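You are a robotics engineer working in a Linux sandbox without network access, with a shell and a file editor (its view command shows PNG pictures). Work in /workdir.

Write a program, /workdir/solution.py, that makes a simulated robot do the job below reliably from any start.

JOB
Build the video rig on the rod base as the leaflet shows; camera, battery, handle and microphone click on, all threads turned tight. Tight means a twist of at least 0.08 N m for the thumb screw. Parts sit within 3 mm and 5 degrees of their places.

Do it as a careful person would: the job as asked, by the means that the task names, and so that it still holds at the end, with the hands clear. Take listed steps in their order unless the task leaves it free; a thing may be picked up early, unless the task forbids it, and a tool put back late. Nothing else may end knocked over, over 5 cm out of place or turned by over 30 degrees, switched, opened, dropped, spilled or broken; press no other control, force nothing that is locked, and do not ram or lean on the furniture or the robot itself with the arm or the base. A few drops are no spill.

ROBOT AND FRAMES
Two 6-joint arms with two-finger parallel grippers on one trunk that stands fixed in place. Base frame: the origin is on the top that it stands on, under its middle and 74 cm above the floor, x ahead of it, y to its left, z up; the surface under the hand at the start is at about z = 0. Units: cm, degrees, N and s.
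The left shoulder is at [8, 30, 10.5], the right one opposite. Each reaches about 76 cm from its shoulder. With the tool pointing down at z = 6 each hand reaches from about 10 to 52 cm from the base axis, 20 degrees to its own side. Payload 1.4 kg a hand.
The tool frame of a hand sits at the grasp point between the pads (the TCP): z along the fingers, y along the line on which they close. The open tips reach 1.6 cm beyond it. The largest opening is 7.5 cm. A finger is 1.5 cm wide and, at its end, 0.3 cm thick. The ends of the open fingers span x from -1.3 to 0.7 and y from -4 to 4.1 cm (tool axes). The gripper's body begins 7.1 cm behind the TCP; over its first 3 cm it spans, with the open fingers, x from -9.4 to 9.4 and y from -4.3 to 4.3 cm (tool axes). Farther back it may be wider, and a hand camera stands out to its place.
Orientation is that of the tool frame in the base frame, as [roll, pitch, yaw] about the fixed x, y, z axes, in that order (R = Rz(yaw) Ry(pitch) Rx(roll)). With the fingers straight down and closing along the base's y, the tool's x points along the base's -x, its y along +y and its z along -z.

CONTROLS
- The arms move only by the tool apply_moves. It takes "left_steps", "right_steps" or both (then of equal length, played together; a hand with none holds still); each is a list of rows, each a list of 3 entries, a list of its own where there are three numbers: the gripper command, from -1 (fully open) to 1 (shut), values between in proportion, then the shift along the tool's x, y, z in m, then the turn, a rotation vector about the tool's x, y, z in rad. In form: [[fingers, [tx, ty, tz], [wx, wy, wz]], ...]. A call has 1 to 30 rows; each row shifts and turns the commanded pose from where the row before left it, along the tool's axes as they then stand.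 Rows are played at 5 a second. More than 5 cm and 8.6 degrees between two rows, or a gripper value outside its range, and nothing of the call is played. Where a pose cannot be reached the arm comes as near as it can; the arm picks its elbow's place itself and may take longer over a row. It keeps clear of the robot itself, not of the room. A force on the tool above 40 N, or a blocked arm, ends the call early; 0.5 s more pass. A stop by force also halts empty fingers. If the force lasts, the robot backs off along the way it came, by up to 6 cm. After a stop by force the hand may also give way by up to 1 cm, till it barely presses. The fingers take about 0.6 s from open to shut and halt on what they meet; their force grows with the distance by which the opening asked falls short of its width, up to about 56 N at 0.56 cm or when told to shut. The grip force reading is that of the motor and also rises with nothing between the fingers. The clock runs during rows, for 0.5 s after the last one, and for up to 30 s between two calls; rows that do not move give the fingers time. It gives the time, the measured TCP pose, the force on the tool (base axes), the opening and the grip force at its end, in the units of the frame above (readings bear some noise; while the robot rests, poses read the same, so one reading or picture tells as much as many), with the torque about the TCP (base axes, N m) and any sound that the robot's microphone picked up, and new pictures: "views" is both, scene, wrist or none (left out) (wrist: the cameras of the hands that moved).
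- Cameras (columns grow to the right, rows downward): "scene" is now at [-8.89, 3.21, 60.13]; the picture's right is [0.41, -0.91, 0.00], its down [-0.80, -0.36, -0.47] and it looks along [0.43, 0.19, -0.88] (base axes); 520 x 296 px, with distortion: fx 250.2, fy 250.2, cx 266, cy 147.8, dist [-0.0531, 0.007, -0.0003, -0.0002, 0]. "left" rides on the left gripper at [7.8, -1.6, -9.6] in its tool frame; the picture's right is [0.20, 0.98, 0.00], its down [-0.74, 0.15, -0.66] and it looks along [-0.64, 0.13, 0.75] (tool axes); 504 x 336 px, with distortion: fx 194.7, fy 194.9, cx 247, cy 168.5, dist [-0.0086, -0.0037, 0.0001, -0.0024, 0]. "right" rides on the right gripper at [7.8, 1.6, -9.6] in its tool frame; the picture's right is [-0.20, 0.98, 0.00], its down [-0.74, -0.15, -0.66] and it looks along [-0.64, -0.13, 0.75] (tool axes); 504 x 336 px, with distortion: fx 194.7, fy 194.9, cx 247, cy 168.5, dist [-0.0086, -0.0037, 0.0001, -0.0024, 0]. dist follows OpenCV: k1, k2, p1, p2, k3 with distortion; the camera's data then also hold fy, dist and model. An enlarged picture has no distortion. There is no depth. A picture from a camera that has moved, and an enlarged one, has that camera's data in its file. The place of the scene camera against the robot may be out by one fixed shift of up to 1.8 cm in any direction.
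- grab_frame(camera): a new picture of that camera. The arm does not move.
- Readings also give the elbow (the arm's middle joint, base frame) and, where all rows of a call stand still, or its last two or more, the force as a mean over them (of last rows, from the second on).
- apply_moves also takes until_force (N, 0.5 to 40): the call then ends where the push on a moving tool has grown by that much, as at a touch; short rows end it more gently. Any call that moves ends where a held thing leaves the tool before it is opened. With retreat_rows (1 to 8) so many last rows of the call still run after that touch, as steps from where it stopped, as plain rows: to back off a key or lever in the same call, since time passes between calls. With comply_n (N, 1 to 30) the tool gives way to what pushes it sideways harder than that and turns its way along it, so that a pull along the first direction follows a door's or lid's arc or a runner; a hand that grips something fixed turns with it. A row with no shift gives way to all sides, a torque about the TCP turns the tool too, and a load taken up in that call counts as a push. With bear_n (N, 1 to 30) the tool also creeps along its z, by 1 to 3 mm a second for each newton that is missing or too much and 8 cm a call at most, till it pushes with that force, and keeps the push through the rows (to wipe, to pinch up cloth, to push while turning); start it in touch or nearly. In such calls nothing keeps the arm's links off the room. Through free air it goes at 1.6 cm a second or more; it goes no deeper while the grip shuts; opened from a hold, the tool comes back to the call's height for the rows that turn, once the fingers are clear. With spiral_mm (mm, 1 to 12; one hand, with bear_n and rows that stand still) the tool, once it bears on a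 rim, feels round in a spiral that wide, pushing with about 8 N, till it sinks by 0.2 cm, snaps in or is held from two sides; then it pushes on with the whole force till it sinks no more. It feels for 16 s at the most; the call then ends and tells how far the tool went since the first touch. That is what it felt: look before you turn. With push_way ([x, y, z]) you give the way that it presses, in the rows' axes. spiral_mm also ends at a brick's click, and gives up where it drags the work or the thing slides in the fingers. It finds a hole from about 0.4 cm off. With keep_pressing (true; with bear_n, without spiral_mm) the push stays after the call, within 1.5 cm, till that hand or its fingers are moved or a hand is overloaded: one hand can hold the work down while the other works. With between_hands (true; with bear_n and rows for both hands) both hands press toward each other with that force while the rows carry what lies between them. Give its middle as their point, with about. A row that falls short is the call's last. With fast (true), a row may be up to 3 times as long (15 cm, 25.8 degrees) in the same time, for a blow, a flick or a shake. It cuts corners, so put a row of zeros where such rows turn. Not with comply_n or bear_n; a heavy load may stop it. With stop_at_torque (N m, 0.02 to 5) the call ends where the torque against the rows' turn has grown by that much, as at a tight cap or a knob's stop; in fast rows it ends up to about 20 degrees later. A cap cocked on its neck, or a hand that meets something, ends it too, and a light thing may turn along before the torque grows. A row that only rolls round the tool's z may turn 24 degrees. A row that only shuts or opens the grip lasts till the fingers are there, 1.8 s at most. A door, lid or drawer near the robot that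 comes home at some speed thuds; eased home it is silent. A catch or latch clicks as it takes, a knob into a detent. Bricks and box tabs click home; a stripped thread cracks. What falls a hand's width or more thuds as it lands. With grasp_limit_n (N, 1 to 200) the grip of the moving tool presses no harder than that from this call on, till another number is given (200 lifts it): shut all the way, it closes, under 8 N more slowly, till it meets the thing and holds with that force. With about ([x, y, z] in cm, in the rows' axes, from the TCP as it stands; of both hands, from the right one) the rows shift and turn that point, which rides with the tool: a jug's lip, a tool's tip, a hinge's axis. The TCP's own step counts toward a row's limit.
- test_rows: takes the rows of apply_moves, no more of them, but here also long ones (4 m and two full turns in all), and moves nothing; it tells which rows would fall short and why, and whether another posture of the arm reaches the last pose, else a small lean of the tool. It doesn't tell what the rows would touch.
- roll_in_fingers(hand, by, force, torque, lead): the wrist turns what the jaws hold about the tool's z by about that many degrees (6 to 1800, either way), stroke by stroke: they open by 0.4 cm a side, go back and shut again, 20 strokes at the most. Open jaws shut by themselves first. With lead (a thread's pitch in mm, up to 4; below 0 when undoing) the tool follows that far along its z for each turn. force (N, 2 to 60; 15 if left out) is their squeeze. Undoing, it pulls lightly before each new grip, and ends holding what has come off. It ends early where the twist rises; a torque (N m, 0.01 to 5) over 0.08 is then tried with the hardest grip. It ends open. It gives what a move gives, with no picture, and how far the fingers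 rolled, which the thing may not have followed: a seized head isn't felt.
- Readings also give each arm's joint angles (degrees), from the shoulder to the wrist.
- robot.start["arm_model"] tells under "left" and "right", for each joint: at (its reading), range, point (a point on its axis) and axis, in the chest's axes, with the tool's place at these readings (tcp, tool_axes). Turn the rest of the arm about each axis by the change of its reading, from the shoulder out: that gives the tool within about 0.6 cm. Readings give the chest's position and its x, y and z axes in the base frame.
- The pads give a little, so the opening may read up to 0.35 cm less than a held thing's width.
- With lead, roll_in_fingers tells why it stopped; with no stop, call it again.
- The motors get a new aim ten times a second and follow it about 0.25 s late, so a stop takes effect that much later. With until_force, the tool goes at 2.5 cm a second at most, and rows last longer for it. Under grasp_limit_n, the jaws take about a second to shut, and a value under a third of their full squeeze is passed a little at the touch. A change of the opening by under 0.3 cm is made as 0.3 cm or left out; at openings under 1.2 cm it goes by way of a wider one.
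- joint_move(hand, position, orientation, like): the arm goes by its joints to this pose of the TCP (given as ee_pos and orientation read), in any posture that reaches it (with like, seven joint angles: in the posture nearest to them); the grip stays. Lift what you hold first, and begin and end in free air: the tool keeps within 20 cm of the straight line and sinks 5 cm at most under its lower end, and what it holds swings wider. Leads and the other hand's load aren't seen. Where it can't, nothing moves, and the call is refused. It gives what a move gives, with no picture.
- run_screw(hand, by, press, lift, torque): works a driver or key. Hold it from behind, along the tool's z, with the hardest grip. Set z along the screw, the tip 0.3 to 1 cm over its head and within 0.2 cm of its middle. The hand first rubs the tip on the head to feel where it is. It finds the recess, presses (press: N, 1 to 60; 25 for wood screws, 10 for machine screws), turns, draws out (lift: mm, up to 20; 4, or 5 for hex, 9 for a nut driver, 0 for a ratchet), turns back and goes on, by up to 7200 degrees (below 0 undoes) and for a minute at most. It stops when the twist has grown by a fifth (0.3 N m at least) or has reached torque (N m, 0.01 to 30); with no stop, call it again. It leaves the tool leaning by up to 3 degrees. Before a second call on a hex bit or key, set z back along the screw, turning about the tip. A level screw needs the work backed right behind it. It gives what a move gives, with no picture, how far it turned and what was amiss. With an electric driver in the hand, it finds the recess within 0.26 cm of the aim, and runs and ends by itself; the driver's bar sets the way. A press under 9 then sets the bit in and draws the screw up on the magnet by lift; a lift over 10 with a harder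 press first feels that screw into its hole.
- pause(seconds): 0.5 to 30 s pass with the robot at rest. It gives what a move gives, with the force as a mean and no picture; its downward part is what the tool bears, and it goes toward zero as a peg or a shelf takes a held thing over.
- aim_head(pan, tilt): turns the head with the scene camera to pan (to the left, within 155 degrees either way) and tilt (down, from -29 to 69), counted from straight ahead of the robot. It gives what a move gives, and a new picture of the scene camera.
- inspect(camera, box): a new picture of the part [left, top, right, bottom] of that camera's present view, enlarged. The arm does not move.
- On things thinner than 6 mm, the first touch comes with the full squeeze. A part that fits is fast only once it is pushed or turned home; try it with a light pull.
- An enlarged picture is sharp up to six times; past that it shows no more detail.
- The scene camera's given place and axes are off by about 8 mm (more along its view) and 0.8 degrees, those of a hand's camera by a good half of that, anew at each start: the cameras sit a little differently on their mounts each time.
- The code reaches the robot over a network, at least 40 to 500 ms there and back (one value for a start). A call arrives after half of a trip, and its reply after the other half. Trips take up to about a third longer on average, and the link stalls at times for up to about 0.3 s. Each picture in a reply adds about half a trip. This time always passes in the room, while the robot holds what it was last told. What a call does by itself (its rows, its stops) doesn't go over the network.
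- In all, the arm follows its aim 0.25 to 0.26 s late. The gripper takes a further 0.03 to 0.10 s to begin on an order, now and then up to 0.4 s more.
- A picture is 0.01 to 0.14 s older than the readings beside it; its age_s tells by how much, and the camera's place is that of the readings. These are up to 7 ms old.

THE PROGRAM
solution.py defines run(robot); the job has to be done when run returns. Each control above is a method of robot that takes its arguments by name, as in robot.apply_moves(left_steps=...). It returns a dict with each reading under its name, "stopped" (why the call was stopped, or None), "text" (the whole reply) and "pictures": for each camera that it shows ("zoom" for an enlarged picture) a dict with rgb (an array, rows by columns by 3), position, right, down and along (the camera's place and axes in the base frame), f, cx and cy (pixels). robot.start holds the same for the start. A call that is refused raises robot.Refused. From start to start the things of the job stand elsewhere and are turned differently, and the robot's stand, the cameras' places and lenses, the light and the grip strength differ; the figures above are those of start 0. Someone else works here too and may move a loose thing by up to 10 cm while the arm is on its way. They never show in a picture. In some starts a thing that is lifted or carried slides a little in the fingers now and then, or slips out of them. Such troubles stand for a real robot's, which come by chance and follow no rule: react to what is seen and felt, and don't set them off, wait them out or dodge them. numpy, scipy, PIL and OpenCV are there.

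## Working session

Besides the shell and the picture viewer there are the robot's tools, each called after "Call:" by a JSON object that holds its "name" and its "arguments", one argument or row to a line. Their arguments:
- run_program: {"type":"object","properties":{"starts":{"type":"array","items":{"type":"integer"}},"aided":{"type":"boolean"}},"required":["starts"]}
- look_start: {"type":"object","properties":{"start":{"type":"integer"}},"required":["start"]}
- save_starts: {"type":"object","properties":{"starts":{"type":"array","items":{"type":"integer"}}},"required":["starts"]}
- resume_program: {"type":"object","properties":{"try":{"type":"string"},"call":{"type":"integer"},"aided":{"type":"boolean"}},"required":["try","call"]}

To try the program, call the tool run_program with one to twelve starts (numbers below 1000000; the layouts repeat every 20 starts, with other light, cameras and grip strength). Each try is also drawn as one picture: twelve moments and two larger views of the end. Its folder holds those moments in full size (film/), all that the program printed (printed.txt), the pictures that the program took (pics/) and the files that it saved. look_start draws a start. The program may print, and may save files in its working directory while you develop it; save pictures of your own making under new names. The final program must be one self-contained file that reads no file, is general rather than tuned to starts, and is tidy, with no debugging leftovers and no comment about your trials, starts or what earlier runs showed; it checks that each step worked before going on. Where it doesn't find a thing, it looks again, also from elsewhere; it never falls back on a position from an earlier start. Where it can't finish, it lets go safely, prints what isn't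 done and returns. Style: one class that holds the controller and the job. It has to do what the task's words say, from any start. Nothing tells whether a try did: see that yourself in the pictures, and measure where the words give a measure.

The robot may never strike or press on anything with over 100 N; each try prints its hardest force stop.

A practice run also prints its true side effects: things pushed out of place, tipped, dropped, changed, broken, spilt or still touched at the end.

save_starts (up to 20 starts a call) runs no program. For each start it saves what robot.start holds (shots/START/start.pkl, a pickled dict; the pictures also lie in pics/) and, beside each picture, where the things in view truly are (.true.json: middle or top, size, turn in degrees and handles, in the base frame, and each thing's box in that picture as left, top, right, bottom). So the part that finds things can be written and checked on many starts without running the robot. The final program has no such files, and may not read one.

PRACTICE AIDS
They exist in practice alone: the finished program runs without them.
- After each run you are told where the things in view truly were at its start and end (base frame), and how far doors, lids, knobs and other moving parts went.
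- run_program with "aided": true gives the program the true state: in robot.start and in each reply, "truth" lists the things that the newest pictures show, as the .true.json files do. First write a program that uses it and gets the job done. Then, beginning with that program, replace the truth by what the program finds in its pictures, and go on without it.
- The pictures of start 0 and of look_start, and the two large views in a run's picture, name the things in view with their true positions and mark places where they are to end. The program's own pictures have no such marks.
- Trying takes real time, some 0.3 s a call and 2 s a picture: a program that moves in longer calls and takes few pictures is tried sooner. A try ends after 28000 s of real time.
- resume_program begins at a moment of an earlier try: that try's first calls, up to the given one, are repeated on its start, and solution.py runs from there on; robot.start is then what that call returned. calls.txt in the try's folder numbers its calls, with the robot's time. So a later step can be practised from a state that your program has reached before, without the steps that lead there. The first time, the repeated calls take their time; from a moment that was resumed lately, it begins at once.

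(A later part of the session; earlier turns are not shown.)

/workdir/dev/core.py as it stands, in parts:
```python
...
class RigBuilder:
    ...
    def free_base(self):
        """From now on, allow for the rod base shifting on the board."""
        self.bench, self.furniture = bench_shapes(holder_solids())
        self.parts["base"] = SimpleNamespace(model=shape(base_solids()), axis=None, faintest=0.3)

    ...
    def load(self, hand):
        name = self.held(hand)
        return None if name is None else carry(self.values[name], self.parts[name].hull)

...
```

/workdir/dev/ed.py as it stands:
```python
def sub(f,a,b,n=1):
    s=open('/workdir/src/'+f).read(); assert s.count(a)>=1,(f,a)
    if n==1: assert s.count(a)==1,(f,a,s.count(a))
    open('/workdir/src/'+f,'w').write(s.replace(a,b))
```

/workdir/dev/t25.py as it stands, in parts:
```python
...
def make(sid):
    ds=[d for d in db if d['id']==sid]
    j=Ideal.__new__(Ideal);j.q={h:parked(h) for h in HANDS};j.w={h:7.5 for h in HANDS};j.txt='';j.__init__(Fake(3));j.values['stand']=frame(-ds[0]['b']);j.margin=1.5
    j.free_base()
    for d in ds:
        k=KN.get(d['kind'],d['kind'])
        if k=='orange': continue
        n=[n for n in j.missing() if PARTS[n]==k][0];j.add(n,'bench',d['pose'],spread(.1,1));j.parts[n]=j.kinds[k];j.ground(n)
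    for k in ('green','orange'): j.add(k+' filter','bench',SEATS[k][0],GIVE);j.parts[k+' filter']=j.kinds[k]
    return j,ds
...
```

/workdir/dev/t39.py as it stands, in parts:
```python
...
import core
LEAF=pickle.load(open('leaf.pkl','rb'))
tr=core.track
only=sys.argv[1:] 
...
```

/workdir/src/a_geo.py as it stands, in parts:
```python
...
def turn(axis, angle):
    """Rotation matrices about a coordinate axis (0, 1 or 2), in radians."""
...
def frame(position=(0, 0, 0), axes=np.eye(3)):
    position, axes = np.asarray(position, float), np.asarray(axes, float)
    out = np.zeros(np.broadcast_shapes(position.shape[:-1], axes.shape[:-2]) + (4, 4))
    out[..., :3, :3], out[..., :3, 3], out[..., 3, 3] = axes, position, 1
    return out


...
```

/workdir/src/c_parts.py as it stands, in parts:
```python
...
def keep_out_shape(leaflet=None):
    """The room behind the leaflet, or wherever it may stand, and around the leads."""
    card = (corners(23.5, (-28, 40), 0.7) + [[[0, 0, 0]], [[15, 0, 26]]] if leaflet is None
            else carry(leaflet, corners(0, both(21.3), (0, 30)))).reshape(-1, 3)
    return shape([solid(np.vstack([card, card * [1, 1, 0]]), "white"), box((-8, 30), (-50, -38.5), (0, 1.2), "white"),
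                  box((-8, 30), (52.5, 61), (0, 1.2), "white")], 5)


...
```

```bash
cd /workdir; cat dev/build.py; cat dev/hooks.py; cat dev/x5.py; ls runs | tail -30
```

```text
import sys,glob
s=''.join(open(f).read() for f in sorted(glob.glob('/workdir/src/[a-z]_*.py')))
open('/workdir/dev/core.py','w').write(s)
if sys.argv[1:]==['final']: open('/workdir/solution.py','w').write(s)
elif sys.argv[1:]: open('/workdir/solution.py','w').write(s+'\n\n'+open('/workdir/dev/hooks.py').read()+'\n'+open('/workdir/dev/'+sys.argv[1]).read())
import pickle, os, time, sys, glob
np.set_printoptions(suppress=True, linewidth=170, precision=2)
class Tap:
    def __init__(s, robot):
        s.last = robot.start; s.r, s.n, s.log, s.start, s.Refused, s.truth, s.pics = robot, 0, [], robot.start, robot.Refused, {}, 0
        s.keep(robot.start)
    def keep(s, r):
        for t in r.get('truth') or []:
            if 'centre' in t: s.truth.setdefault(t['name'], []).append(t)
    def __getattr__(s, name):
        def call(**k):
            r = getattr(s.r, name)(**k); s.n += 1; s.pics += len(r.get('pictures') or {})
            s.log.append((s.n, name, k, {a: b for a, b in r.items() if a not in ('pictures',)}))
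            s.keep(r); s.last = r
            return r
        return call
def overlay(view, items, label, size=420):
    im = np.uint8(255 * (view.image.clip(0, 255) / 255) ** .7)
    im = cv2.resize(im, None, fx=2, fy=2, interpolation=cv2.INTER_CUBIC)[..., ::-1].copy()
    for px, f in items:
        for p, k in zip(px, f):
            cv2.circle(im, tuple(np.int32(((p + .5) * 2 - .5) * 8)), 10, (255, 255, 0) if k < 0 else (0, 255, 0) if k > .5 else (255, 0, 255), -1, cv2.LINE_AA, 3)
    cv2.putText(im, label[:70], (4, 22), 0, .7, (255, 0, 0), 2, cv2.LINE_AA)
    return im
class Dev(RigBuilder):
    verbose = 1
    def __init__(s, robot, resume=None):
        tap = Tap(robot); os.makedirs('ov', exist_ok=True); os.makedirs('ck', exist_ok=True)
        s.out = open('log.txt', 'w', buffering=1); s.t0 = time.time()
        if resume:
            d = pickle.load(open(resume, 'rb')); tap.n = d.pop('n'); s.refuted = {}; s.__dict__.update(d); s.robot = tap
            s.lenses = {k: dict(v, rgb=np.zeros(v['rgb'], np.uint8)) if isinstance(v['rgb'], tuple) else v for k, v in s.lenses.items()}
            s.kinds = kinds_of_parts(); s.parts = {n: s.kinds[PARTS[n]] for n in s.parts if n != 'base'}
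            s.stand = stand_shape(); s.keep_out = d.get('keep_out') or keep_out_shape(pickle.load(open('/workdir/dev/leaf.pkl', 'rb'))[int(resume.split('start')[1].split('/')[0]) % 20]); s.free_base(); s.troubles = 0
            s.building_room = shape([box(both(7), (-12, 27), (0, 20), "white")], 5)
        else: RigBuilder.__init__(s, tap)
    def log(s, *a): print(f"[{s.robot.n} {s.reply['t']:.0f}s {time.time()-s.t0:.0f}r]", *a, file=s.out)
    def checkpoint(s, tag):
        d = {k: v for k, v in s.__dict__.items() if k not in ('robot', 'kinds', 'bench', 'stand', 'furniture', 'building_room', 'out', 't0', 'quiet', 'trial')}
        d['parts'] = list(s.parts); d['n'] = s.robot.n
        d['lenses'] = {k: dict(v, rgb=np.shape(v['rgb'])) for k, v in s.lenses.items()}; d['reply'] = dict(s.reply, pictures={})
        pickle.dump(d, open(f'ck/{s.robot.n}.pkl', 'wb'))
        if tag: s.log('CHECKPOINT', tag)
    def put(s, name, move):
        s.move, s.name = move, name; s.log('PUT', name, move.hand, move.to.step, to_twist(move.to.pose)); return RigBuilder.put(s, name, move)
    def pick(s, name, move):
        s.move, s.name = move, name; s.log('PICK', name, move.hand, 'w', move.width, 'grasp', move.grasp[:3, 3], move.grasp[:3, 2]); return RigBuilder.pick(s, name, move)
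    def truth(s, word):
        return [(t['centre'], t['yaw'], t['tilt']) for t in s.robot.last.get('truth') or [] if word in t['name']]
    def finish_log(s):
        s.checkpoint('end')
        pickle.dump(s.robot.log, open('calls.pkl', 'wb')); s.log('END pics', s.robot.pics)
    def take(s, *a, **k):
        v = RigBuilder.take(s, *a, **k); v.n = s.robot.n; v.items = []; v.label = f'{v.n} {v.camera}'
        if v.camera in HANDS:
            d = np.linalg.norm(v.given[:3, 3] - (s.tool_reading(v.camera) @ frame((7.8, -1.6 * SIDE[v.camera], -9.6)))[:3, 3])
            if d > .2: s.log(f'  STILL MOVING {d:.2f}')
        return v
    trial = None
    def observe(s, view, name, *a, **k):
        if s.trial is not None:
            fit = RigBuilder.observe(s, view, name, *a, **k); s.trial.append((s.values, view, fit)); return fit
        before = s.relation(name, view.camera + ' camera')[0]
        fit = RigBuilder.observe(s, view, name, *a, **k); s.report(view, name, fit, before); return fit
    def follow(s, views, name, slips, *a, **k):
        before = [s.relation(name, v.camera + ' camera')[0] for v in views]; s.trial = []
        try: seen = RigBuilder.follow(s, views, name, slips, *a, **k)
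        finally: trial, s.trial = s.trial, None
        for v, b in zip(views, before):
            s.report(v, name, next((f for vals, w, f in trial if vals is s.values and w is v), None), b, ' SLIP' * (trial[0][0] is not s.values))
        return seen
    def report(s, view, name, fit, before, note=''):
        after = s.relation(name, view.camera + ' camera')[0]; m = s.model(name)
        d = np.linalg.norm(carry(after, m.middle[None]) - carry(before, m.middle[None]))
        if not hasattr(view, 'items'): view.items = []; view.n = s.robot.n; view.label = ''
        if fit:
            s.log(f'  see {view.camera}:{name} share {fit.share:.2f} n {fit.count} surprise {fit.surprise:.1f} moved {d:.2f}cm {apart(before, after)[1]:.1f}deg' + (f' colour {fit.colour:.2f}' if name in s.parts else '') + note)
            view.items.append((project(view, carry(after, fit.pieces.at)), fit.found))
        else:
            pc = pieces_in_view(view, m, after, s.screen(view.camera, name))
            s.log(f'  see {view.camera}:{name} FAILED n {len(pc.at)}' + note); view.items.append((pc.pixel, np.full(len(pc.at), -1)))
        view.label += f' {name}' + ('' if fit else '!')
        if name not in ('bench',) or 'base' not in s.parts: cv2.imwrite(f'ov/{view.n:04d}.jpg', overlay(view, view.items, view.label))
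    def identify(s, view, name, near, reach):
        ok = RigBuilder.identify(s, view, name, near, reach)
        s.log('identify', name, np.array(near), ok, to_twist(s.pose(name)) if ok else '')
        if not ok: cv2.imwrite(f'ov/{view.n:04d}.jpg', overlay(view, [], f'{view.n} no {name}'))
        return ok
    def set_fingers(s, *a, **k):
        if s.margin < 2: s.checkpoint('')
        s.quiet = True
        try: RigBuilder.set_fingers(s, *a, **k)
        finally: s.quiet = False
    quiet = False
    def push(s, hand, posture, forces):
        RigBuilder.push(s, hand, posture, forces); s.log('  push', forces[-1], s.reply[hand + '_contact_force'], s.pose(hand)[:3, 3], np.degrees(s.lag(hand)))
    def play(s, orders, **o):
        if s.margin < 2 and not s.quiet: s.checkpoint('')
        try: return RigBuilder.play(s, orders, **o)
        finally:
            r = s.reply; extra = s.extra()
            for hand, (rows, aim) in orders.items():
                if s.verbose > 1 or o or extra or not np.any([row[1] for row in rows]): s.log('  play', hand, len(rows), {k: np.round(v, 2).tolist() for k, v in o.items()}, 'lag', np.degrees(s.lag(hand)), 'F', r[hand + '_contact_force'], 'w', r[hand + '_grip_width'], extra)
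    def assume_lag(s, hand, lags):
        d = np.degrees(lags - s.lag(hand)); RigBuilder.assume_lag(s, hand, lags)
        if np.abs(d).max() > 1: s.log('  resync', hand, s.held(hand), d)
    def leave(s, name, move):
        try: RigBuilder.leave(s, name, move)
        finally: s.log('LEFT', name, to_twist(s.pose(name)), 'off', np.array(apart(s.pose(name), s.short_of(move.to, 0))), s.truth(name.rstrip(' 12').split()[-1 if 'filter' not in name else 0]))
    def fit(s, step):
        s.checkpoint('STEP ' + step); RigBuilder.fit(s, step); name = s.placed[step]
        s.log('DONE', step, name, f'error {s.error(name):.2f}', s.truth(name.rstrip(' 12').split()[-1 if 'filter' not in name else 0]))
    def persist(s, action, *arguments):
        def wrapped(*a):
            try: action(*a)
            except (RuntimeError, s.robot.Refused) as e:
                import traceback; s.log('TROUBLE', e, [f.name for f in traceback.extract_tb(e.__traceback__)][1:]); s.checkpoint('trouble'); s.troubles = getattr(s, 'troubles', 0) + 1
                if s.troubles > s.patience: raise SystemError('patience')
                raise
        return RigBuilder.persist(s, wrapped, *arguments)
    patience = 99
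    def recover(s, over):
        s.log('RECOVER', over)
        try: RigBuilder.recover(s, over)
        except (RuntimeError, s.robot.Refused) as e: s.log('TROUBLE IN RECOVER', e); raise
    def forget(s, name): s.log('FORGET', name); RigBuilder.forget(s, name)
    def extra(s): return [l for l in s.reply['text'].split('\n') if not l.startswith(('t:', 'left_', 'right_', 'chest', 'head', 'left joints', 'right joints', 'stops so far'))]
    def advance(s, name, place, gap, *a, **k):
        g = RigBuilder.advance(s, name, place, gap, *a, **k); h = s.parents[name]; t = s.short_of(place, g) @ inverse(s.values[name]); e = s.pose(h) @ inverse(t)
        s.log(f'  advance to {gap:.2f} got {g:.2f} lag', np.degrees(s.lag(h)), 'F', s.reply[h + '_contact_force'], 'side', (s.pose(h) - t)[:3, 3], np.degrees(to_twist(e)[3:])); return g
    def verify(s, name):
        RigBuilder.verify(s, name); s.log('VERIFY', name, name in s.parts, to_twist(s.pose(name)), f'error {s.error(name):.2f}' if name in s.entered else '', s.truth(name.rstrip(' 12').split()[-1 if 'filter' not in name else 0]))
    def look_across(s, name, place):
        s.log('ACROSS', name); RigBuilder.look_across(s, name, place)
    def settle(s, hand, tool, tolerance, points=np.zeros((1, 3)), *a):
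        n = s.robot.n; RigBuilder.settle(s, hand, tool, tolerance, points, *a); e = carry(s.pose(hand), points) - carry(tool, points)
        s.log(f'  settle in {s.robot.n-n}', e.mean(0), f'{np.linalg.norm(e, axis=1).max():.2f}')
    def route(s, hand, goal):
        t = time.time(); p = RigBuilder.route(s, hand, goal); s.log(f'  route {hand} {len(p)} nodes {time.time()-t:.1f}s to', np.degrees(goal).round()); return p
    def plan(s, name, *a, **k):
        t = time.time(); p = RigBuilder.plan(s, name, *a, **k)
        s.log(f'PLAN {name} {time.time()-t:.1f}s', show_plan(s, name, p)); return p
def show_plan(j, name, p):
    if not p: return 'FAIL'
    lean = lambda T: int(np.degrees(np.arccos(-T[2, 2])))
    return f'{lean(j.pose(name) @ p[0].grasp)}>' + ' '.join(m.hand[0] + ('H' if m.to is None else ('' if m.to.final else 'S' if m.to.depth else 'T') + str(lean(m.to.pose @ m.turn @ m.grasp))) for m in p) + f':{p[0].total-REGRASP*len(p):.1f}'
def run(robot):
    import io, traceback
    j=Dev(robot);j.patience=14
    try:
        with contextlib.redirect_stdout(j.out): j.build()
    except BaseException: j.log('CRASH', traceback.format_exc()[-900:])
    finally: j.finish_log()
    print('left', j.steps_left()[:1], 'troubles', getattr(j, 'troubles', 0))
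037_start4
038_start4
039_start4
040_start4
041_start4
042_start4
043_start4
044_start4
045_start0
045_start1
045_start2
045_start3
045_start5
045_start6
045_start7
045_start8
046_start3
046_start5
047_start0
047_start1
047_start10
047_start11
047_start12
047_start2
047_start4
047_start5
047_start6
047_start7
047_start8
047_start9
```

```bash
cd /workdir/dev; python3 - <<'EOF'
from ed import sub
s=open('t25.py').read()
s=s.replace("    j.free_base()\n","    j.keep_out=keep_out_shape(LEAF.get(int(sid[9:])%20,frame((25.5,6,0.7),turn(1,np.radians(30.2)))));j.free_base()\n",1)
s=s.replace("KN={","LEAF=pickle.load(open('leaf.pkl','rb'))\nKN={",1)
open('t25.py','w').write(s)
EOF
grep -n "def turn\|def frame" -A6 ../src/a_geo.py | head -30; python3 -c "
import pickle
db=pickle.load(open('db.pkl','rb'));print(sorted({d['id'] for d in db}));print(pickle.load(open('leaf.pkl','rb'))[0])"
```

```text
35:def turn(axis, angle):
36-    """Rotation matrices about a coordinate axis (0, 1 or 2), in radians."""
37-    angle = np.asarray(angle, float)
38-    i, j = (axis + 1) % 3, (axis + 2) % 3
39-    out = np.zeros(angle.shape + (3, 3))
40-    out[..., axis, axis] = 1
41-    out[..., i, i] = out[..., j, j] = np.cos(angle)
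--
47:def frame(position=(0, 0, 0), axes=np.eye(3)):
48-    position, axes = np.asarray(position, float), np.asarray(axes, float)
49-    out = np.zeros(np.broadcast_shapes(position.shape[:-1], axes.shape[:-2]) + (4, 4))
50-    out[..., :3, :3], out[..., :3, 3], out[..., 3, 3] = axes, position, 1
51-    return out
52-
53-
['017_start0', '018_start2', '019_start1', '019_start3', '019_start4', '019_start5', '019_start6', '019_start8', '019_start9']
[[ 8.64221545e-01  6.92414511e-03  5.03063791e-01  2.56160297e+01]
 [-5.96136461e-03  9.99976027e-01 -3.52249441e-03  4.11779407e+00]
 [-5.03076121e-01  4.52688835e-05  8.64242104e-01  7.24403545e-01]
 [ 0.00000000e+00  0.00000000e+00  0.00000000e+00  1.00000000e+00]]
```

```bash
cd /workdir; cat src/h_job.py src/g_hands.py
```

```text
    # ------------------------------------------------------------ the job

    def prepare(self):
        """Clear the view, find everything and learn the arms' errors."""
        for hand in HANDS:
            now = self.joints(hand)
            self.glide(hand, [now, raised(now), raised(parked(hand)), parked(hand)])
        self.find_bench()
        self.search(self.tiles(), self.missing())
        self.headroom = 7.0 * bool(self.missing())
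        for hand in HANDS:
            self.calibrate(hand)
        self.margin, self.headroom = 1.5, 0.0
        self.free_base()
        self.look_around()

    def look_around(self):
        """Look from above with the hands' cameras for the parts that are still missing."""
        spots = np.array([(14, 2), (14, 26), (14, -22), (-3, -22), (-3, 28), (8, 44), (8, -36), (-12, 2), (2, 12), (2, -10)])
        for name in set(self.missing()) & set(self.last_seen):
            spots = spots[np.argsort(np.linalg.norm(spots - self.last_seen[name][:2], axis=1))]
        for x, y in spots + self.rng.uniform(-2, 2, spots.shape):
            hand = "left" if y > self.values["stand"][1, 3] else "right"
            if not self.missing() or any(map(self.held, HANDS)):
                break
            self.park(other_hand(hand))
            self.headroom = 10.0
            try:
                seen = self.peer(hand, np.array([x, y, 1.0]), 30, [])
            finally:
                self.headroom = 0.0
            if seen:
                view = self.take(hand)
                self.observe_bench([view])
                self.search([view], self.missing())

    def survey(self):
        """Check that the loose parts still lie where they were, and find those that do not."""
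        self.park(*HANDS)
        views = self.tiles()
        self.observe_bench(views, [(0.4, 3), (3, 12)])
        for name in self.loose():
            if self.shows("scene", name) > 0.5 and not any(self.match(view, name, 0.8) for view in views):
                self.doubt(name, 0.1, 1.0)
                if not self.regard(name, "scene", least=0.75):
                    self.forget(name)
        self.search(views, self.missing())
        if self.last_seen:
            self.look_around()
            self.last_seen = {}

    def bring(self, name, goals, moves=None):
        """Take a part to one of its goals, planning anew after each grasp."""
        for count in range(12):
            moves = moves if moves and not count else self.plan(name, goals)
            if not moves:
                raise RuntimeError(f"no way to move the {name}")
            self.doing = name, moves[0]
            if self.parents[name] != moves[0].hand:
                self.pick(name, moves[0])
            elif moves[0].to is None:
                self.doing = name, moves[1]
                self.hand_over(name, moves[1])
            elif self.put(name, moves[0]) and moves[0].to.final:
                return
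        raise RuntimeError(f"the {name} took too many grasps")

    def set_aside(self, name):
        self.bring(name, self.free_places(name, final=True))

    def goal(self, step):
        kind, carrier, at, way = STEPS[step]
        return make_place(frame(at), unit(way), np.linalg.norm(way), self.pose(carrier), final=True, carrier=carrier,
                          step=step, steepness=-0.999 if kind == "screw" else 0.5)

    def fetch(self, step):
        """Bring the handiest part for a step to its place, after clearing what is in its way."""
        def spares():
            return [name for name in self.parts if PARTS.get(name) == STEPS[step][0] and name not in self.entered]
        for name in filter(None, map(self.held, HANDS)):
            if name not in spares() or self.in_the_way(name, self.goal(step)):
                self.set_aside(name)
        if not spares():
            self.park(*HANDS)
            self.look_around()
        for attempt in range(7):
            names = [name for name in spares() if self.parents[name] in HANDS] or spares()
            if not names:
                raise RuntimeError(f"the {step} was not found")
            goal = self.goal(step)
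            plans = {name: self.plan(name, [goal]) for name in names}
            name = min(names, key=lambda name: plans[name][0].total if plans[name] else np.inf)
            blockers = self.in_the_way(name, goal)
            if plans[name] and not blockers:
                return self.bring(name, [goal], plans[name])
            if self.parents[name] in HANDS:
                self.set_aside(name)
            elif attempt == 0 and not blockers:
                self.verify(name)
            else:
                near = self.neighbours(name, goal)
                blockers = blockers or [other for other in near if self.plan(name, [goal], [other])][:1]
                other = next((other for other in blockers + near if self.plan(other, self.free_places(other, final=True))), None)
                if other is None:
                    break
                self.set_aside(other)
        raise RuntimeError(f"no way to bring the {step} to its place")

    def verify(self, name):
        """Make sure where a part lies, or give it up as lost."""
        self.doubt(name, 0.4, 4)
        if not self.confirm(name):
            self.forget(name)
        elif name not in self.entered:
            self.ground(name)
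        elif self.gap(name, self.entered[name].to) > self.entered[name].to.depth + 0.2:
            del self.entered[name]

    def error(self, name):
        """How far a part is from its place, as a share of what is allowed; a long guide sees to the sides."""
        place = self.entered[name].to
        axis, pose, goal = self.parts[name].axis, self.pose(name), self.short_of(place, 0)
        angle = apart(pose, goal)[1] if axis is None else np.degrees(np.linalg.norm((pose - goal)[:3, axis]))
        distance = np.linalg.norm(self.middle(name) - self.middle(name, goal))
        return max(distance / (0.6 if place.depth > 2 else 0.3), angle / 5,
                   abs(self.gap(name, place)) / WIDEST_GAPS.get(PARTS[name], 0.3))

    def adjust(self, name):
        """Take hold of a part that is in its opening again, till it sits where it should."""
        move, allowance = self.entered[name], -0.04
        for _ in range(4):
            if self.parents[name] not in HANDS:
                if self.error(name) < 0.7 and (PARTS[name] != "screw" or name in self.tight):
                    return
                self.doing, move.to.aside = (name, move), np.zeros(3)
                self.seize(name, move)
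            self.finish(name, move.to, allowance)
            self.leave(name, move)
            allowance = np.clip(allowance - 0.5 * self.gap(name, move.to), -0.4, 0.4)
        if self.error(name) > 1.3:
            raise RuntimeError(f"the {name} does not sit in its place")

    def click_on(self, name):
        """Press a part that stands on its seat till it has snapped in."""
        move, tried = self.entered[name], []
        if self.parents[name] in HANDS:
            self.finish(name, move.to)
            self.leave(name, move)
        while not self.clicked(name):
            if len(tried) == 3 and self.gap(name, move.to) < 0.08 and self.error(name) < 0.7:
                self.snaps = list(PRESS_POINTS).index(name) + 1
            elif len(tried) == 3 or self.error(name) > 2:
                del self.entered[name]
                raise RuntimeError(f"the {name} did not click on")
            else:
                self.click(name, tried)

    def fit(self, step):
        """Do one step of the leaflet, or what is left of it."""
        def begun():
            return next((name for name, move in self.entered.items() if move.to.step == step), None)
        if begun() is None:
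            self.survey()
            self.fetch(step)
        name = begun()
        if name in PRESS_POINTS:
            self.click_on(name)
        else:
            self.adjust(name)
        self.placed[step], self.doing = name, (None, None)

    def blame(self, name, move):
        """Make the grasp that was in use, and those like it, dearer for later plans."""
        distance, angle = apart(self.parts[name].spins[:, None] @ move.grasp, self.parts[name].grasps)
        self.mishaps[name] = self.mishaps.get(name, 0) + 1.2 * np.any((distance < 1.5) & (angle < 17), 0)
        if self.parents[name] == other_hand(move.hand):
            self.fumbles.append(name)

    def close_to(self, name, place):
        return place is not None and apart(self.pose(name), self.short_of(place, 0))[0] < place.depth + 2

    def check_hold(self, hand, move):
        """Grip again; a part that is gone may have dropped into its place, or else is lost."""
        name = self.held(hand)
        self.set_fingers(hand, 0, grasp_limit_n=200)
        if self.opening(hand) > EMPTY:
            self.doubt(name, 0.3, 5)
            self.review(name, hand)
        elif self.close_to(name, move.to) and move.to.step:
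            self.entered[name] = move
            self.release(name, move.to)
        else:
            self.forget(name)

    def recover(self, start_over):
        """After a mishap, stop pushing, get clear, and see where the part in question is."""
        name, move = self.doing
        if name in self.parts:
            self.blame(name, move)
        for hand in filter(self.held, HANDS):
            self.check_hold(hand, move)
        self.relax(*HANDS)
        for hand in filter(self.idle, HANDS):
            self.set_fingers(hand, min(self.opening(hand) + 1.0, WIDEST))
            with contextlib.suppress(RuntimeError):
                self.withdraw(hand)
        if name in self.parts and self.parents[name] not in HANDS:
            self.verify(name)
        elif name in self.parts and (name not in self.entered or start_over and move.to.depth > 2):
            if self.close_to(name, move.to):
                self.retreat(name, move.to)
            if start_over:
                self.set_aside(name)

    def persist(self, action, *arguments):
        """Try something a few times, recovering in between; tells whether it worked."""
        for attempt in range(9):
            try:
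                if attempt:
                    self.recover(attempt % 2 == 0)
                action(*arguments)
                return True
            except (RuntimeError, self.robot.Refused) as trouble:
                print(f"Trouble: {trouble}.")
        return False

    def look_over(self):
        """See the parts that are only slid on once more, and take up the steps of those that have shifted again."""
        self.park(*HANDS)
        for name in ("hood", "green filter", "orange filter"):
            if name in self.parts:
                self.verify(name)
            if name not in self.entered or self.error(name) > 0.8:
                self.placed.pop(name, None)

    def stand_down(self):
        """Set down what the hands hold and take them clear."""
        for name in filter(None, map(self.held, HANDS)):
            if name in self.entered:
                self.leave(name, self.entered[name])
            else:
                self.set_aside(name)
        self.park(*HANDS)

    def let_go(self):
        """As a last resort, lower what is still held as far as there is room, and open the fingers."""
        for hand in filter(self.held, HANDS):
            name = self.held(hand)
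            joints = self.joints_for(hand, shifted(self.pose(hand), -np.outer(np.arange(0.4, 40, 0.4), Z)))
            free = (leeway(joints) > 0) & (self.room(hand, joints, self.opening(hand), (), self.load(hand)) > 0.05)
            if free[0]:
                self.drive(hand, joints[np.cumsum(~free) == 0])
            self.set_fingers(hand, self.parts[name].opening(self.opening(hand)))
            self.attach(name, "bench")
            self.withdraw(hand)
        self.park(*HANDS)

    def steps_left(self):
        return [step for step in STEPS if step not in self.placed]

    def build(self):
        going, looks_left = self.persist(self.prepare), {"battery": 2, None: 3}
        while going and self.steps_left():
            going = self.persist(self.fit, self.steps_left()[0])
            coming = next(iter(self.steps_left()), None)
            if going and looks_left.get(coming):
                looks_left[coming] -= 1
                self.persist(self.look_over)
        if not self.persist(self.stand_down):
            with contextlib.suppress(RuntimeError, self.robot.Refused):
                self.let_go()
        print("Not done: " + ", ".join(self.steps_left()) + "." if self.steps_left() else "The rig is built.")


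def run(robot):
    RigBuilder(robot).build()

    # ------------------------------------------------------------ taking and leaving

    def regard(self, name, *cameras, carrier=None, least=0.6):
        """Look closely at a part and at what is around it; tells whether the part was seen."""
        views = [self.take(camera, self.outline_of(name, 2.0), 6.0 if camera == "scene" else 3.0) for camera in cameras]
        self.observe_bench(views)
        for other in {carrier, self.parents[name]} & set(PARTS) & set(self.parts):
            self.doubt(other, 0.02, 0.1)
            self.follow(views, other, SLIPS[:1])
        carried = self.parents[name] in HANDS and name not in self.entered
        return self.follow(views, name, SLIPS if carried else SLIPS[:2], least)

    def review(self, name, hand, carrier=None):
        """Look at a part and its place with a hand's camera and the head's; tells whether the part was seen."""
        self.observe_bench([self.take(hand)])
        return self.regard(name, hand, "scene", carrier=carrier)

    def confirm(self, name):
        """Look at a part with the free hands' cameras, from several sides if need be; tells whether it was seen.

        A loose part that does not show as expected is looked for afresh around there.
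        """
        middle, used = self.middle(name), []
        for hand in sorted(2 * HANDS, key=lambda hand: SIDE[hand] * (self.values["stand"][1, 3] - middle[1])):
            if self.held(hand) or not self.peer(hand, middle, 23, used):
                continue
            if self.regard(name, hand, "scene", least=0.7) and self.regard(name, hand, least=0.75):
                return True
            if name not in self.entered and self.shows(hand, name) > 0.6:
                self.refuted[name] = carry(self.pose(name), self.model(name).solids[self.parts[name].key].middle[None])[0]
                self.forget(name)
                self.search([self.take(hand)], [name])
                return name in self.parts and self.regard(name, hand, "scene")
        self.park(*HANDS)
        return self.regard(name, "scene", least=0.75)

    def seize(self, name, move):
        """Close a hand on a part."""
        hand, kind = move.hand, self.parts[name]

        def tool(back):
            return self.pose(name) @ move.grasp @ frame(-back * Z)
        self.set_fingers(hand, kind.opening(move.width))
< truncated lines 322-341 >
...where it lies or from the other hand."""
        giver = self.parents[name]
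        self.seize(name, move)
        if giver in HANDS:
            self.relax(*HANDS)
            self.set_fingers(giver, self.parts[name].opening(self.opening(giver) + 0.1))
            self.withdraw(giver)
        else:
            self.relax(move.hand)
            self.slide(move.hand, shifted(self.pose(move.hand), 3.5 * Z), 0.6, 16)
        self.doubt(name, 0.1, 1.5)
        self.regard(name, move.hand, giver if giver in HANDS else "scene")

    def withdraw(self, hand):
        self.slide(hand, self.pose(hand) @ frame(-APPROACH * Z), 0.8, 16)

    def hand_over(self, name, move):
        """Hold a part out and take it with the other hand."""
        giver = self.parents[name]
        self.travel(giver, self.meeting(name, giver, inverse(self.values[name]), move.grasp))
        self.doubt(name, 0.15, 2.5)
        self.regard(name, giver, "scene")
        self.pick(name, move)

    def short_of(self, place, gap):
        """The pose of a part that is so many cm short of a place."""
        return self.pose(place.carrier) @ shifted(place.offset, gap * place.out)

    def gap(self, name, place):
        """How many cm a part is short of a place."""
        return (self.middle(name, self.relation(name, place.carrier)[0]) - self.middle(name, place.offset)) @ place.out

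    def tool_at(self, name, place, gap):
        """The tool's pose that sets a held part straight before its place, which is near by."""
        if apart(self.pose(name), self.short_of(place, gap))[1] > 12:
            raise RuntimeError(f"the {name} has turned in the fingers")
        return shifted(self.short_of(place, gap), place.aside) @ inverse(self.values[name])

    def front(self, name, place):
        """The points of a part that go first into a place."""
        points = self.model(name).points
        ahead = points @ (place.out @ place.offset[:3, :3])
        return points[ahead < ahead.min() + 0.3]

    def line_up(self, name, place, gap, tolerance):
        """Bring the front of a held part right before its opening."""
        self.settle(self.parents[name], self.tool_at(name, place, place.depth + gap), tolerance,
                    carry(self.values[name], self.front(name, place)), place.out)

    def advance(self, name, place, gap, step):
        """Ease a held part toward its place, and give the gap that is left."""
        hand = self.parents[name]
        self.shake(hand, self.line(hand, self.tool_at(name, place, gap), step), 1.4, 5)
        return self.gap(name, place)

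    def has_slid(self, name, hold):
        return max(np.divide(apart(hold, inverse(self.values[name])), (0.6, 6))) > 1

    def present(self, name, place):
        """Carry a part to just before its place; tells whether it still lies in the fingers as planned."""
        hand, hold = self.parents[name], inverse(self.values[name])
        self.travel(hand, self.joints_for(hand, self.short_of(place, place.depth + 1.5) @ hold))
        self.doubt(name, 0.15, 2.5)
        self.review(name, hand, place.carrier)
        if self.has_slid(name, hold):
            return False
        self.line_up(name, place, 0.7, 1.0)
        if not self.review(name, hand, place.carrier) and place.depth:
            raise RuntimeError(f"the {name} is not to be seen in the fingers")
        return True

    def look_across(self, name, place):
        """Have the other hand's camera look at a part and its opening from the side."""
        hand = self.parents[name]
        point = carry(self.pose(name), self.front(name, place)).mean(0)
        if self.peer(other_hand(hand), point, 23, [], unit(point - self.pose(hand + " camera")[:3, 3])):
            self.observe_bench([self.take(other_hand(hand))])
            self.regard(name, other_hand(hand), hand, "scene", carrier=place.carrier)
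            self.park(other_hand(hand))

    def enter(self, name, place):
        """Ease the front of a held part into its opening; where it catches, look again and try beside that.

        Tells whether it is in, or else has to be taken anew.
        """
        hand, hold, first = self.parents[name], inverse(self.values[name]), unit(np.cross(place.out, X))
        stages = [(0.65, min(0.3, place.depth / 4))] + [(1.3, 0.75)] * int(place.depth > 2)
        for attempt, radius in enumerate(3 * [0] + 3 * [0.13] + 3 * [0.2]):
            angle = np.radians(120 * attempt + 60 * (attempt // 6))
            place.aside = radius * (np.cos(angle) * first + np.sin(angle) * np.cross(place.out, first))
            self.line_up(name, place, 0.35, 0.06)
            if all(self.advance(name, place, place.depth - push, 0.2) < place.depth - need for push, need in stages):
                return True
            self.relax(hand)
            self.doubt(name, 0.05, 1.5)
            self.review(name, hand, place.carrier)
            self.retreat(name, place)
            if self.has_slid(name, hold):
                return False
            if attempt in (1, 4):
                self.doubt(name, 0.1, 1.0)
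                self.look_across(name, place)
        raise RuntimeError(f"the {name} did not go in")

    def retreat(self, name, place):
        """Draw a held part straight out of its opening."""
        hand, left = self.parents[name], place.depth + 0.6 - self.gap(name, place)
        if left > 0:
            self.shake(hand, self.line(hand, shifted(self.pose(hand), left * unit(place.way)), 0.4), 1.4, 5)
        self.entered.pop(name, None)

    def put(self, name, move):
        """Set a held part down at a place, or fit it there; tells whether it got so far."""
        self.relabel(name, move.turn)
        move.grasp = move.turn @ move.grasp
        move.to.aside = np.zeros(3)
        if not self.present(name, move.to) or move.to.depth and not self.enter(name, move.to):
            return False
        if move.to.step:
            self.entered[name] = move
        self.finish(name, move.to)
        self.leave(name, move)
        return True

    def finish(self, name, place, allowance=-0.04):
        """Take a part that has entered its place the rest of the way."""
        kind = PARTS[name] if place.step else None
        if kind == "screw":
            return self.screw_in(name, place)
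        if place.depth > 2 and not self.deepen(name, place):
            return
        if kind in ("support", "hood"):
            aim = allowance
            for _ in range(5):
                self.advance(name, place, aim, 0.4)
                self.doubt(name, 0.03, 0.3)
                self.regard(name, self.parents[name], "scene")
                if abs(self.gap(name, place) - allowance) < 0.07:
                    break
                aim = np.clip(aim - self.gap(name, place) + allowance, allowance - 1, allowance + 1)
        else:
            self.advance(name, place, -0.8 if kind == "rod" else -0.3 if place.depth else -0.45, 0.5)

    def deepen(self, name, place):
        """Feed a part in bit by bit; where it sticks, ease off and see how it lies.

        Tells whether it is all but home, or else had better be let go and taken again.
        """
        hand, stalls = self.parents[name], 0
        if PARTS[name] in ("rod", "green", "orange"):
            self.set_fingers(hand, 0, grasp_limit_n=6)
        for _ in range(12):
            aim = max(self.gap(name, place) - 1.3, 0)
            stalls = stalls + 1 if self.advance(name, place, aim, 0.4) > aim + 0.6 else 0
            if stalls:
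                self.relax(hand)
                self.doubt(name, 0.1, 2.0)
                self.review(name, hand, place.carrier)
                if stalls > 1 and PARTS[name] == "rod" and self.gap(name, place) < place.depth - 1.2:
                    return False
                self.advance(name, place, min(self.gap(name, place) + 0.5, place.depth - 0.6), 0.3)
            elif aim < 0.4:
                return True
        raise RuntimeError(f"the {name} sticks")

    def release(self, name, place):
        """Take it that a part now rests at a place, where it may have sunk in."""
        gap = min(self.gap(name, place), 0.2 if place.out[2] else np.inf)
        pose = shifted(place.offset, gap * place.out)
        play = (0.04 + 0.2 * place.out, 0.7) if place.depth > 2 else (0.15, 2.5)
        self.add(name, place.carrier, pose, looseness(self.parts[name], pose, *play))

    def leave(self, name, move):
        """Let go of a part at its place and see where it has come to rest."""
        hand = move.hand
        if self.held(hand):
            self.release(name, move.to)
            self.relax(hand)
            self.set_fingers(hand, 0, grasp_limit_n=3)
            self.set_fingers(hand, self.parts[name].opening(move.width))
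        self.withdraw(hand)
        if not self.review(name, hand):
            raise RuntimeError(f"the {name} did not stay where it was put")
        if not move.to.depth:
            self.ground(name)

    # ------------------------------------------------------------ fastening

    def screw_in(self, name, place):
        """Run a thumb screw down stroke by stroke, then have its twist measured."""
        hand, kind = self.parents[name], self.parts[name]
        turns = frame(axes=turn(2, np.radians(np.arange(0, 360, 7.5))) @ turn(1, np.pi))
        for stroke in range(30):
            seat = self.short_of(place, 0)[:3, 3]
            middle = seat * [1, 1, 0] + (self.pose(name)[2, 3] + 1.85) * Z
            postures = self.joints_for(hand, shifted(turns, middle))
            order = np.argsort(postures[:, 5])
            free = (leeway(postures[order]) > 3) & (self.room(hand, postures[order], 3.0, [name]) > 0.3)
            now = np.abs(postures[order, 5] - self.joints(hand)[5]).argmin()
            free[now] = True
            order = order[free & (np.cumsum(~free) == np.cumsum(~free)[now])][:30]
            self.drive(hand, postures[order][postures[order, 5] <= self.joints(hand)[5] + 0.07][::-1])
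            self.set_fingers(hand, 0, grasp_limit_n=20)
            path = self.joints_for(hand, shifted(turns[order], middle - np.outer(np.linspace(0.1, 0.25, len(order)), Z)))
            rows = self.rows(hand, path, np.sign(np.gradient(path, axis=0)) * FRICTION_LAG)
            resisted = self.play({hand: rows}, stop_at_torque=0.1) or self.lag(hand)[5] > np.radians(1)
            if stroke == 0:
                self.add(name, "base", shifted(place.offset, (middle - seat - 1.85) * Z), looseness(kind, np.eye(4), 0.05, 2))
            self.set_fingers(hand, 3.0)
            self.doubt(name, 0.1, 2.5)
            if not self.regard(name, hand):
                raise RuntimeError(f"the {name} is not in its hole")
            if self.gap(name, place) < (0.15 if resisted else 0) and self.tighten(hand, postures[order]):
                return self.tight.add(name)
        raise RuntimeError(f"the {name} did not come tight")

    def tighten(self, hand, postures):
        """Tells whether the twist rose well above what counts as tight."""
        now = np.abs(postures[:, 5] - self.joints(hand)[5]).argmin()
        self.drive(hand, postures[np.linspace(now, len(postures) // 3, abs(now - len(postures) // 3) + 1).astype(int)])
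        self.settle(hand, self.values["stand"] @ skeleton(hand, postures[len(postures) // 3])[2] @ self.values[hand], 0.1)
        reply = self.note(self.robot.roll_in_fingers(hand=hand, by=120, force=15, torque=0.14, lead=0.8))
        self.aims[hand] = self.motors[hand]
        self.set_fingers(hand, 3.0, grasp_limit_n=200)
        return "rose to the torque" in (reply["stopped"] or "")

    def pressing_pose(self, name, spot, opening, tried):
        """The hand and the tool's pose that press on a spot with the least bending of the arm."""
        yaw, lean, side = np.radians(corners(np.arange(-180, 180, 15), np.arange(-45, 46, 5), np.arange(-45, 46, 5))).T
        axes = turn(2, yaw) @ turn(1, np.pi - lean) @ turn(0, side)
        if opening:
            axes = axes[np.abs(axes[:, :, 1] @ self.pose(name)[:3, 0]) > 0.995]
        tools, offers = frame(spot - axes @ FINGERTIP, axes), []
        for hand in HANDS:
            joints, above = self.joints_for(hand, tools), self.joints_for(hand, shifted(tools, 2.5 * Z))
            lags = lags_for(hand, joints, 30)
            costs = np.degrees(np.abs(lags).max(1)) + 40 * (1 + axes[:, 2, 2])
            costs += 2 * np.linalg.norm(above - self.joints(hand), axis=1) + 30 * tried.count(hand)
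            order = np.argsort(costs)
            order = order[np.min([leeway(at[order]) for at in (joints, above, joints + lags)], 0) > 0.5][:150]
            if len(order):
                clear = ((self.room(hand, joints[order], opening, [name], None, 1.0, True) > 0.6)
                         & (self.room(hand, self.joints_for(hand, shifted(tools[order], 0.4 * Z)), opening, (), None, 1.0, True) > 0.1))
                offers += [(costs[index], hand, tools[index]) for index in order[clear][:1]]
        if not offers:
            raise RuntimeError(f"no way to press on the {name}")
        return min(offers, key=lambda offer: offer[0])[1:]

    def clicked(self, name):
        """Whether as many snaps have been heard as there are parts that click on, up to this one."""
        return self.snaps > list(PRESS_POINTS).index(name)

    def click(self, name, tried):
        """Press a part straight down with the fingertips, harder and harder, till it is heard to snap."""
        point, opening = PRESS_POINTS[name]
        hand, tool = self.pressing_pose(name, carry(self.pose(name), np.array([point]))[0], opening, tried)
        tried.append(hand)
        held_at = inverse(self.pose(name)) @ tool
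        self.travel(hand, self.joints_for(hand, shifted(tool, 2.5 * Z)))
        self.set_fingers(hand, opening, grasp_limit_n=200)
        self.review(name, hand)
        tool = self.pose(name) @ held_at
        self.settle(hand, shifted(tool, 0.6 * Z), 0.1, FINGERTIP[None], Z)
        self.shake(hand, self.line(hand, shifted(tool, -0.8 * Z), 0.3), 1.4, 5)
        posture, touch, force = self.joints(hand), self.pose(hand), 4
        while not self.clicked(name) and force < 34 and np.linalg.norm((self.pose(hand) - touch)[:2, 3]) < 1.0:
            self.push(hand, posture, np.r_[np.linspace(force, force + 5, 4), 2 * [force + 5]])
            force += 5
        self.push(hand, posture, np.linspace(force, 0, 8))
        self.slide(hand, shifted(self.pose(hand), 2.5 * Z), 0.6, 16)
        self.doubt(name, 0.15, 1.0)
        if not self.review(name, hand) and not self.clicked(name):
            raise RuntimeError(f"the {name} did not stay on its seat")

    def push(self, hand, posture, forces):
        lags = np.outer(forces, lags_for(hand, posture, 1))
        lags *= np.minimum(1, np.where(lags > 0, UPPER - posture, posture - LOWER).clip(0.01) / np.abs(lags).clip(1e-6)).min(1)[:, None]
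        self.play({hand: self.rows(hand, np.array(len(forces) * [posture]), lags)})
```

```bash
cd /workdir/dev; sed -i 's/turn(1,np.radians(30.2))/turn(1,np.radians(30.2))/' t25.py; python3 build.py x5.py; (timeout 560 python3 t25.py 0 2 1 3 > /tmp/a.txt 2>&1 &) ; timeout 560 python3 t25.py 4 5 6 8 9 > /tmp/b.txt 2>&1; sleep 5; cat /tmp/a.txt /tmp/b.txt
```

```text
== 017_start0 [25.  7.] []  rod1:l4>0 rod2:l7>7 thu2:l6 thu2:rH89>S30 thu2:l0>0 thu1:l25 thu1:rH91>S22 thu1:l0>0 hoo:l22>A22 len:l5>7 cam:r3 cam:lH54>7 hoo:l22>22 gre:l30>30 ora:l30>30 bat:r15>75 han:r43 han:lH90>44 mic:l18 mic:rH96>79 [68s]
== 018_start2 [30.  7.] []  rod2:l6>7 rod1:l7>7 thu2:l14 thu2:rH101>S37 thu2:l0>0 thu1:r27>T30 thu1:r7 thu1:lH66>0 len:l7>7 cam:r0 cam:lH54>7 hoo:l23>22 gre:l30>30 ora:l30>30 bat:r46 bat:lH89>30 han:r35>90 mic:l30 mic:rH96>33 [111s]
== 019_start1 [30.  7.] []  rod2:l1>0 len:l7>A7 rod1:l3>0 thu1:r20 thu1:lH63>0 thu2:l8 thu2:rH92>S37 thu2:l0>0 len:l7>7 cam:r0 cam:lH54>7 hoo:l6>T7 hoo:l15>15 gre:l30>30 ora:l30>30 bat:r35 bat:lH89>30 han:r37>37 mic:r6 mic:lH81>69 [108s]
== 019_start3 [30. -8.] []  len:l15>A15 rod1:l7>7 rod2:l7>16 thu1:l25 thu1:rH78>0 thu2:r11 thu2:lH63>0 len:l15>15 cam:r14 cam:lH41>15 hoo:l22>22 gre:l30>30 ora:l30>30 bat:r31>60 han:r44 han:lH90>44 mic:r13 mic:lH94>79 [94s]
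== 019_start4 [30.  2.] []  rod1:l7>A7 rod2:l1>15 rod1:l7>7 thu1:r10 thu1:lH66>0 thu2:l14 thu2:rH96>S37 thu2:l0>0 len:l0>0 cam:l33 cam:rH87>15 hoo:r66 hoo:lH65>52 gre:l30>30 ora:l30>30 bat:r8>82 han:r11 han:lH55>45 mic:r45 mic:lH48>33 [59s]
== 019_start5 [30. 12.] []  rod1:l9>7 len:l15>A15 rod2:l7>7 thu2:r16 thu2:lH77>0 thu1:l5>T0 thu1:r7 thu1:lH66>0 len:l15>15 cam:l4 cam:rH51>T7 cam:l30>30 hoo:l7>7 gre:l30>30 ora:l30>30 bat:r37 bat:lH59>30 han:r37>37 mic:l30 mic:rH68>52 [108s]
== 019_start6 [30. -8.] []  rod2:l7>7 len:l7>A7 rod1:l1>30 thu1:r19 thu1:lH97>0 thu2:r26 thu2:lH51>0 len:l7>7 cam:r30>T30 cam:r21 cam:lH73>T30 cam:l15>15 hoo:l13>15 gre:l30>30 ora:l30>30 bat:r36 bat:lH77>37 han:r44 han:lH90>44 mic:r8 mic:lH94>79 [125s]
== 019_start8 [30. -8.] []  len:r22>A22 rod1:r21>21 rod2:l0>30 thu1:r12 thu1:lH66>0 thu2:r5 thu2:lH66>0 len:r15>15 cam:r16 cam:lH41>15 hoo:l7>T7 hoo:l30>30 gre:l30>30 ora:l30>30 bat:r21 bat:lH57>37 han:r30>30 mic:r11 mic:lH106>79 [73s]
== 019_start9 [30. -8.] []  rod1:l1>15 rod2:l8>16 thu1:l23 thu1:rH76>0 thu2:l22 thu2:rH68>0 len:l3>0 cam:r21 cam:lH46>15 hoo:l1>T0 hoo:r52>52 gre:l30>30 ora:l30>30 bat:r30 bat:lH77>37 han:r43 han:lH90>44 mic:r40>33 [48s]
```

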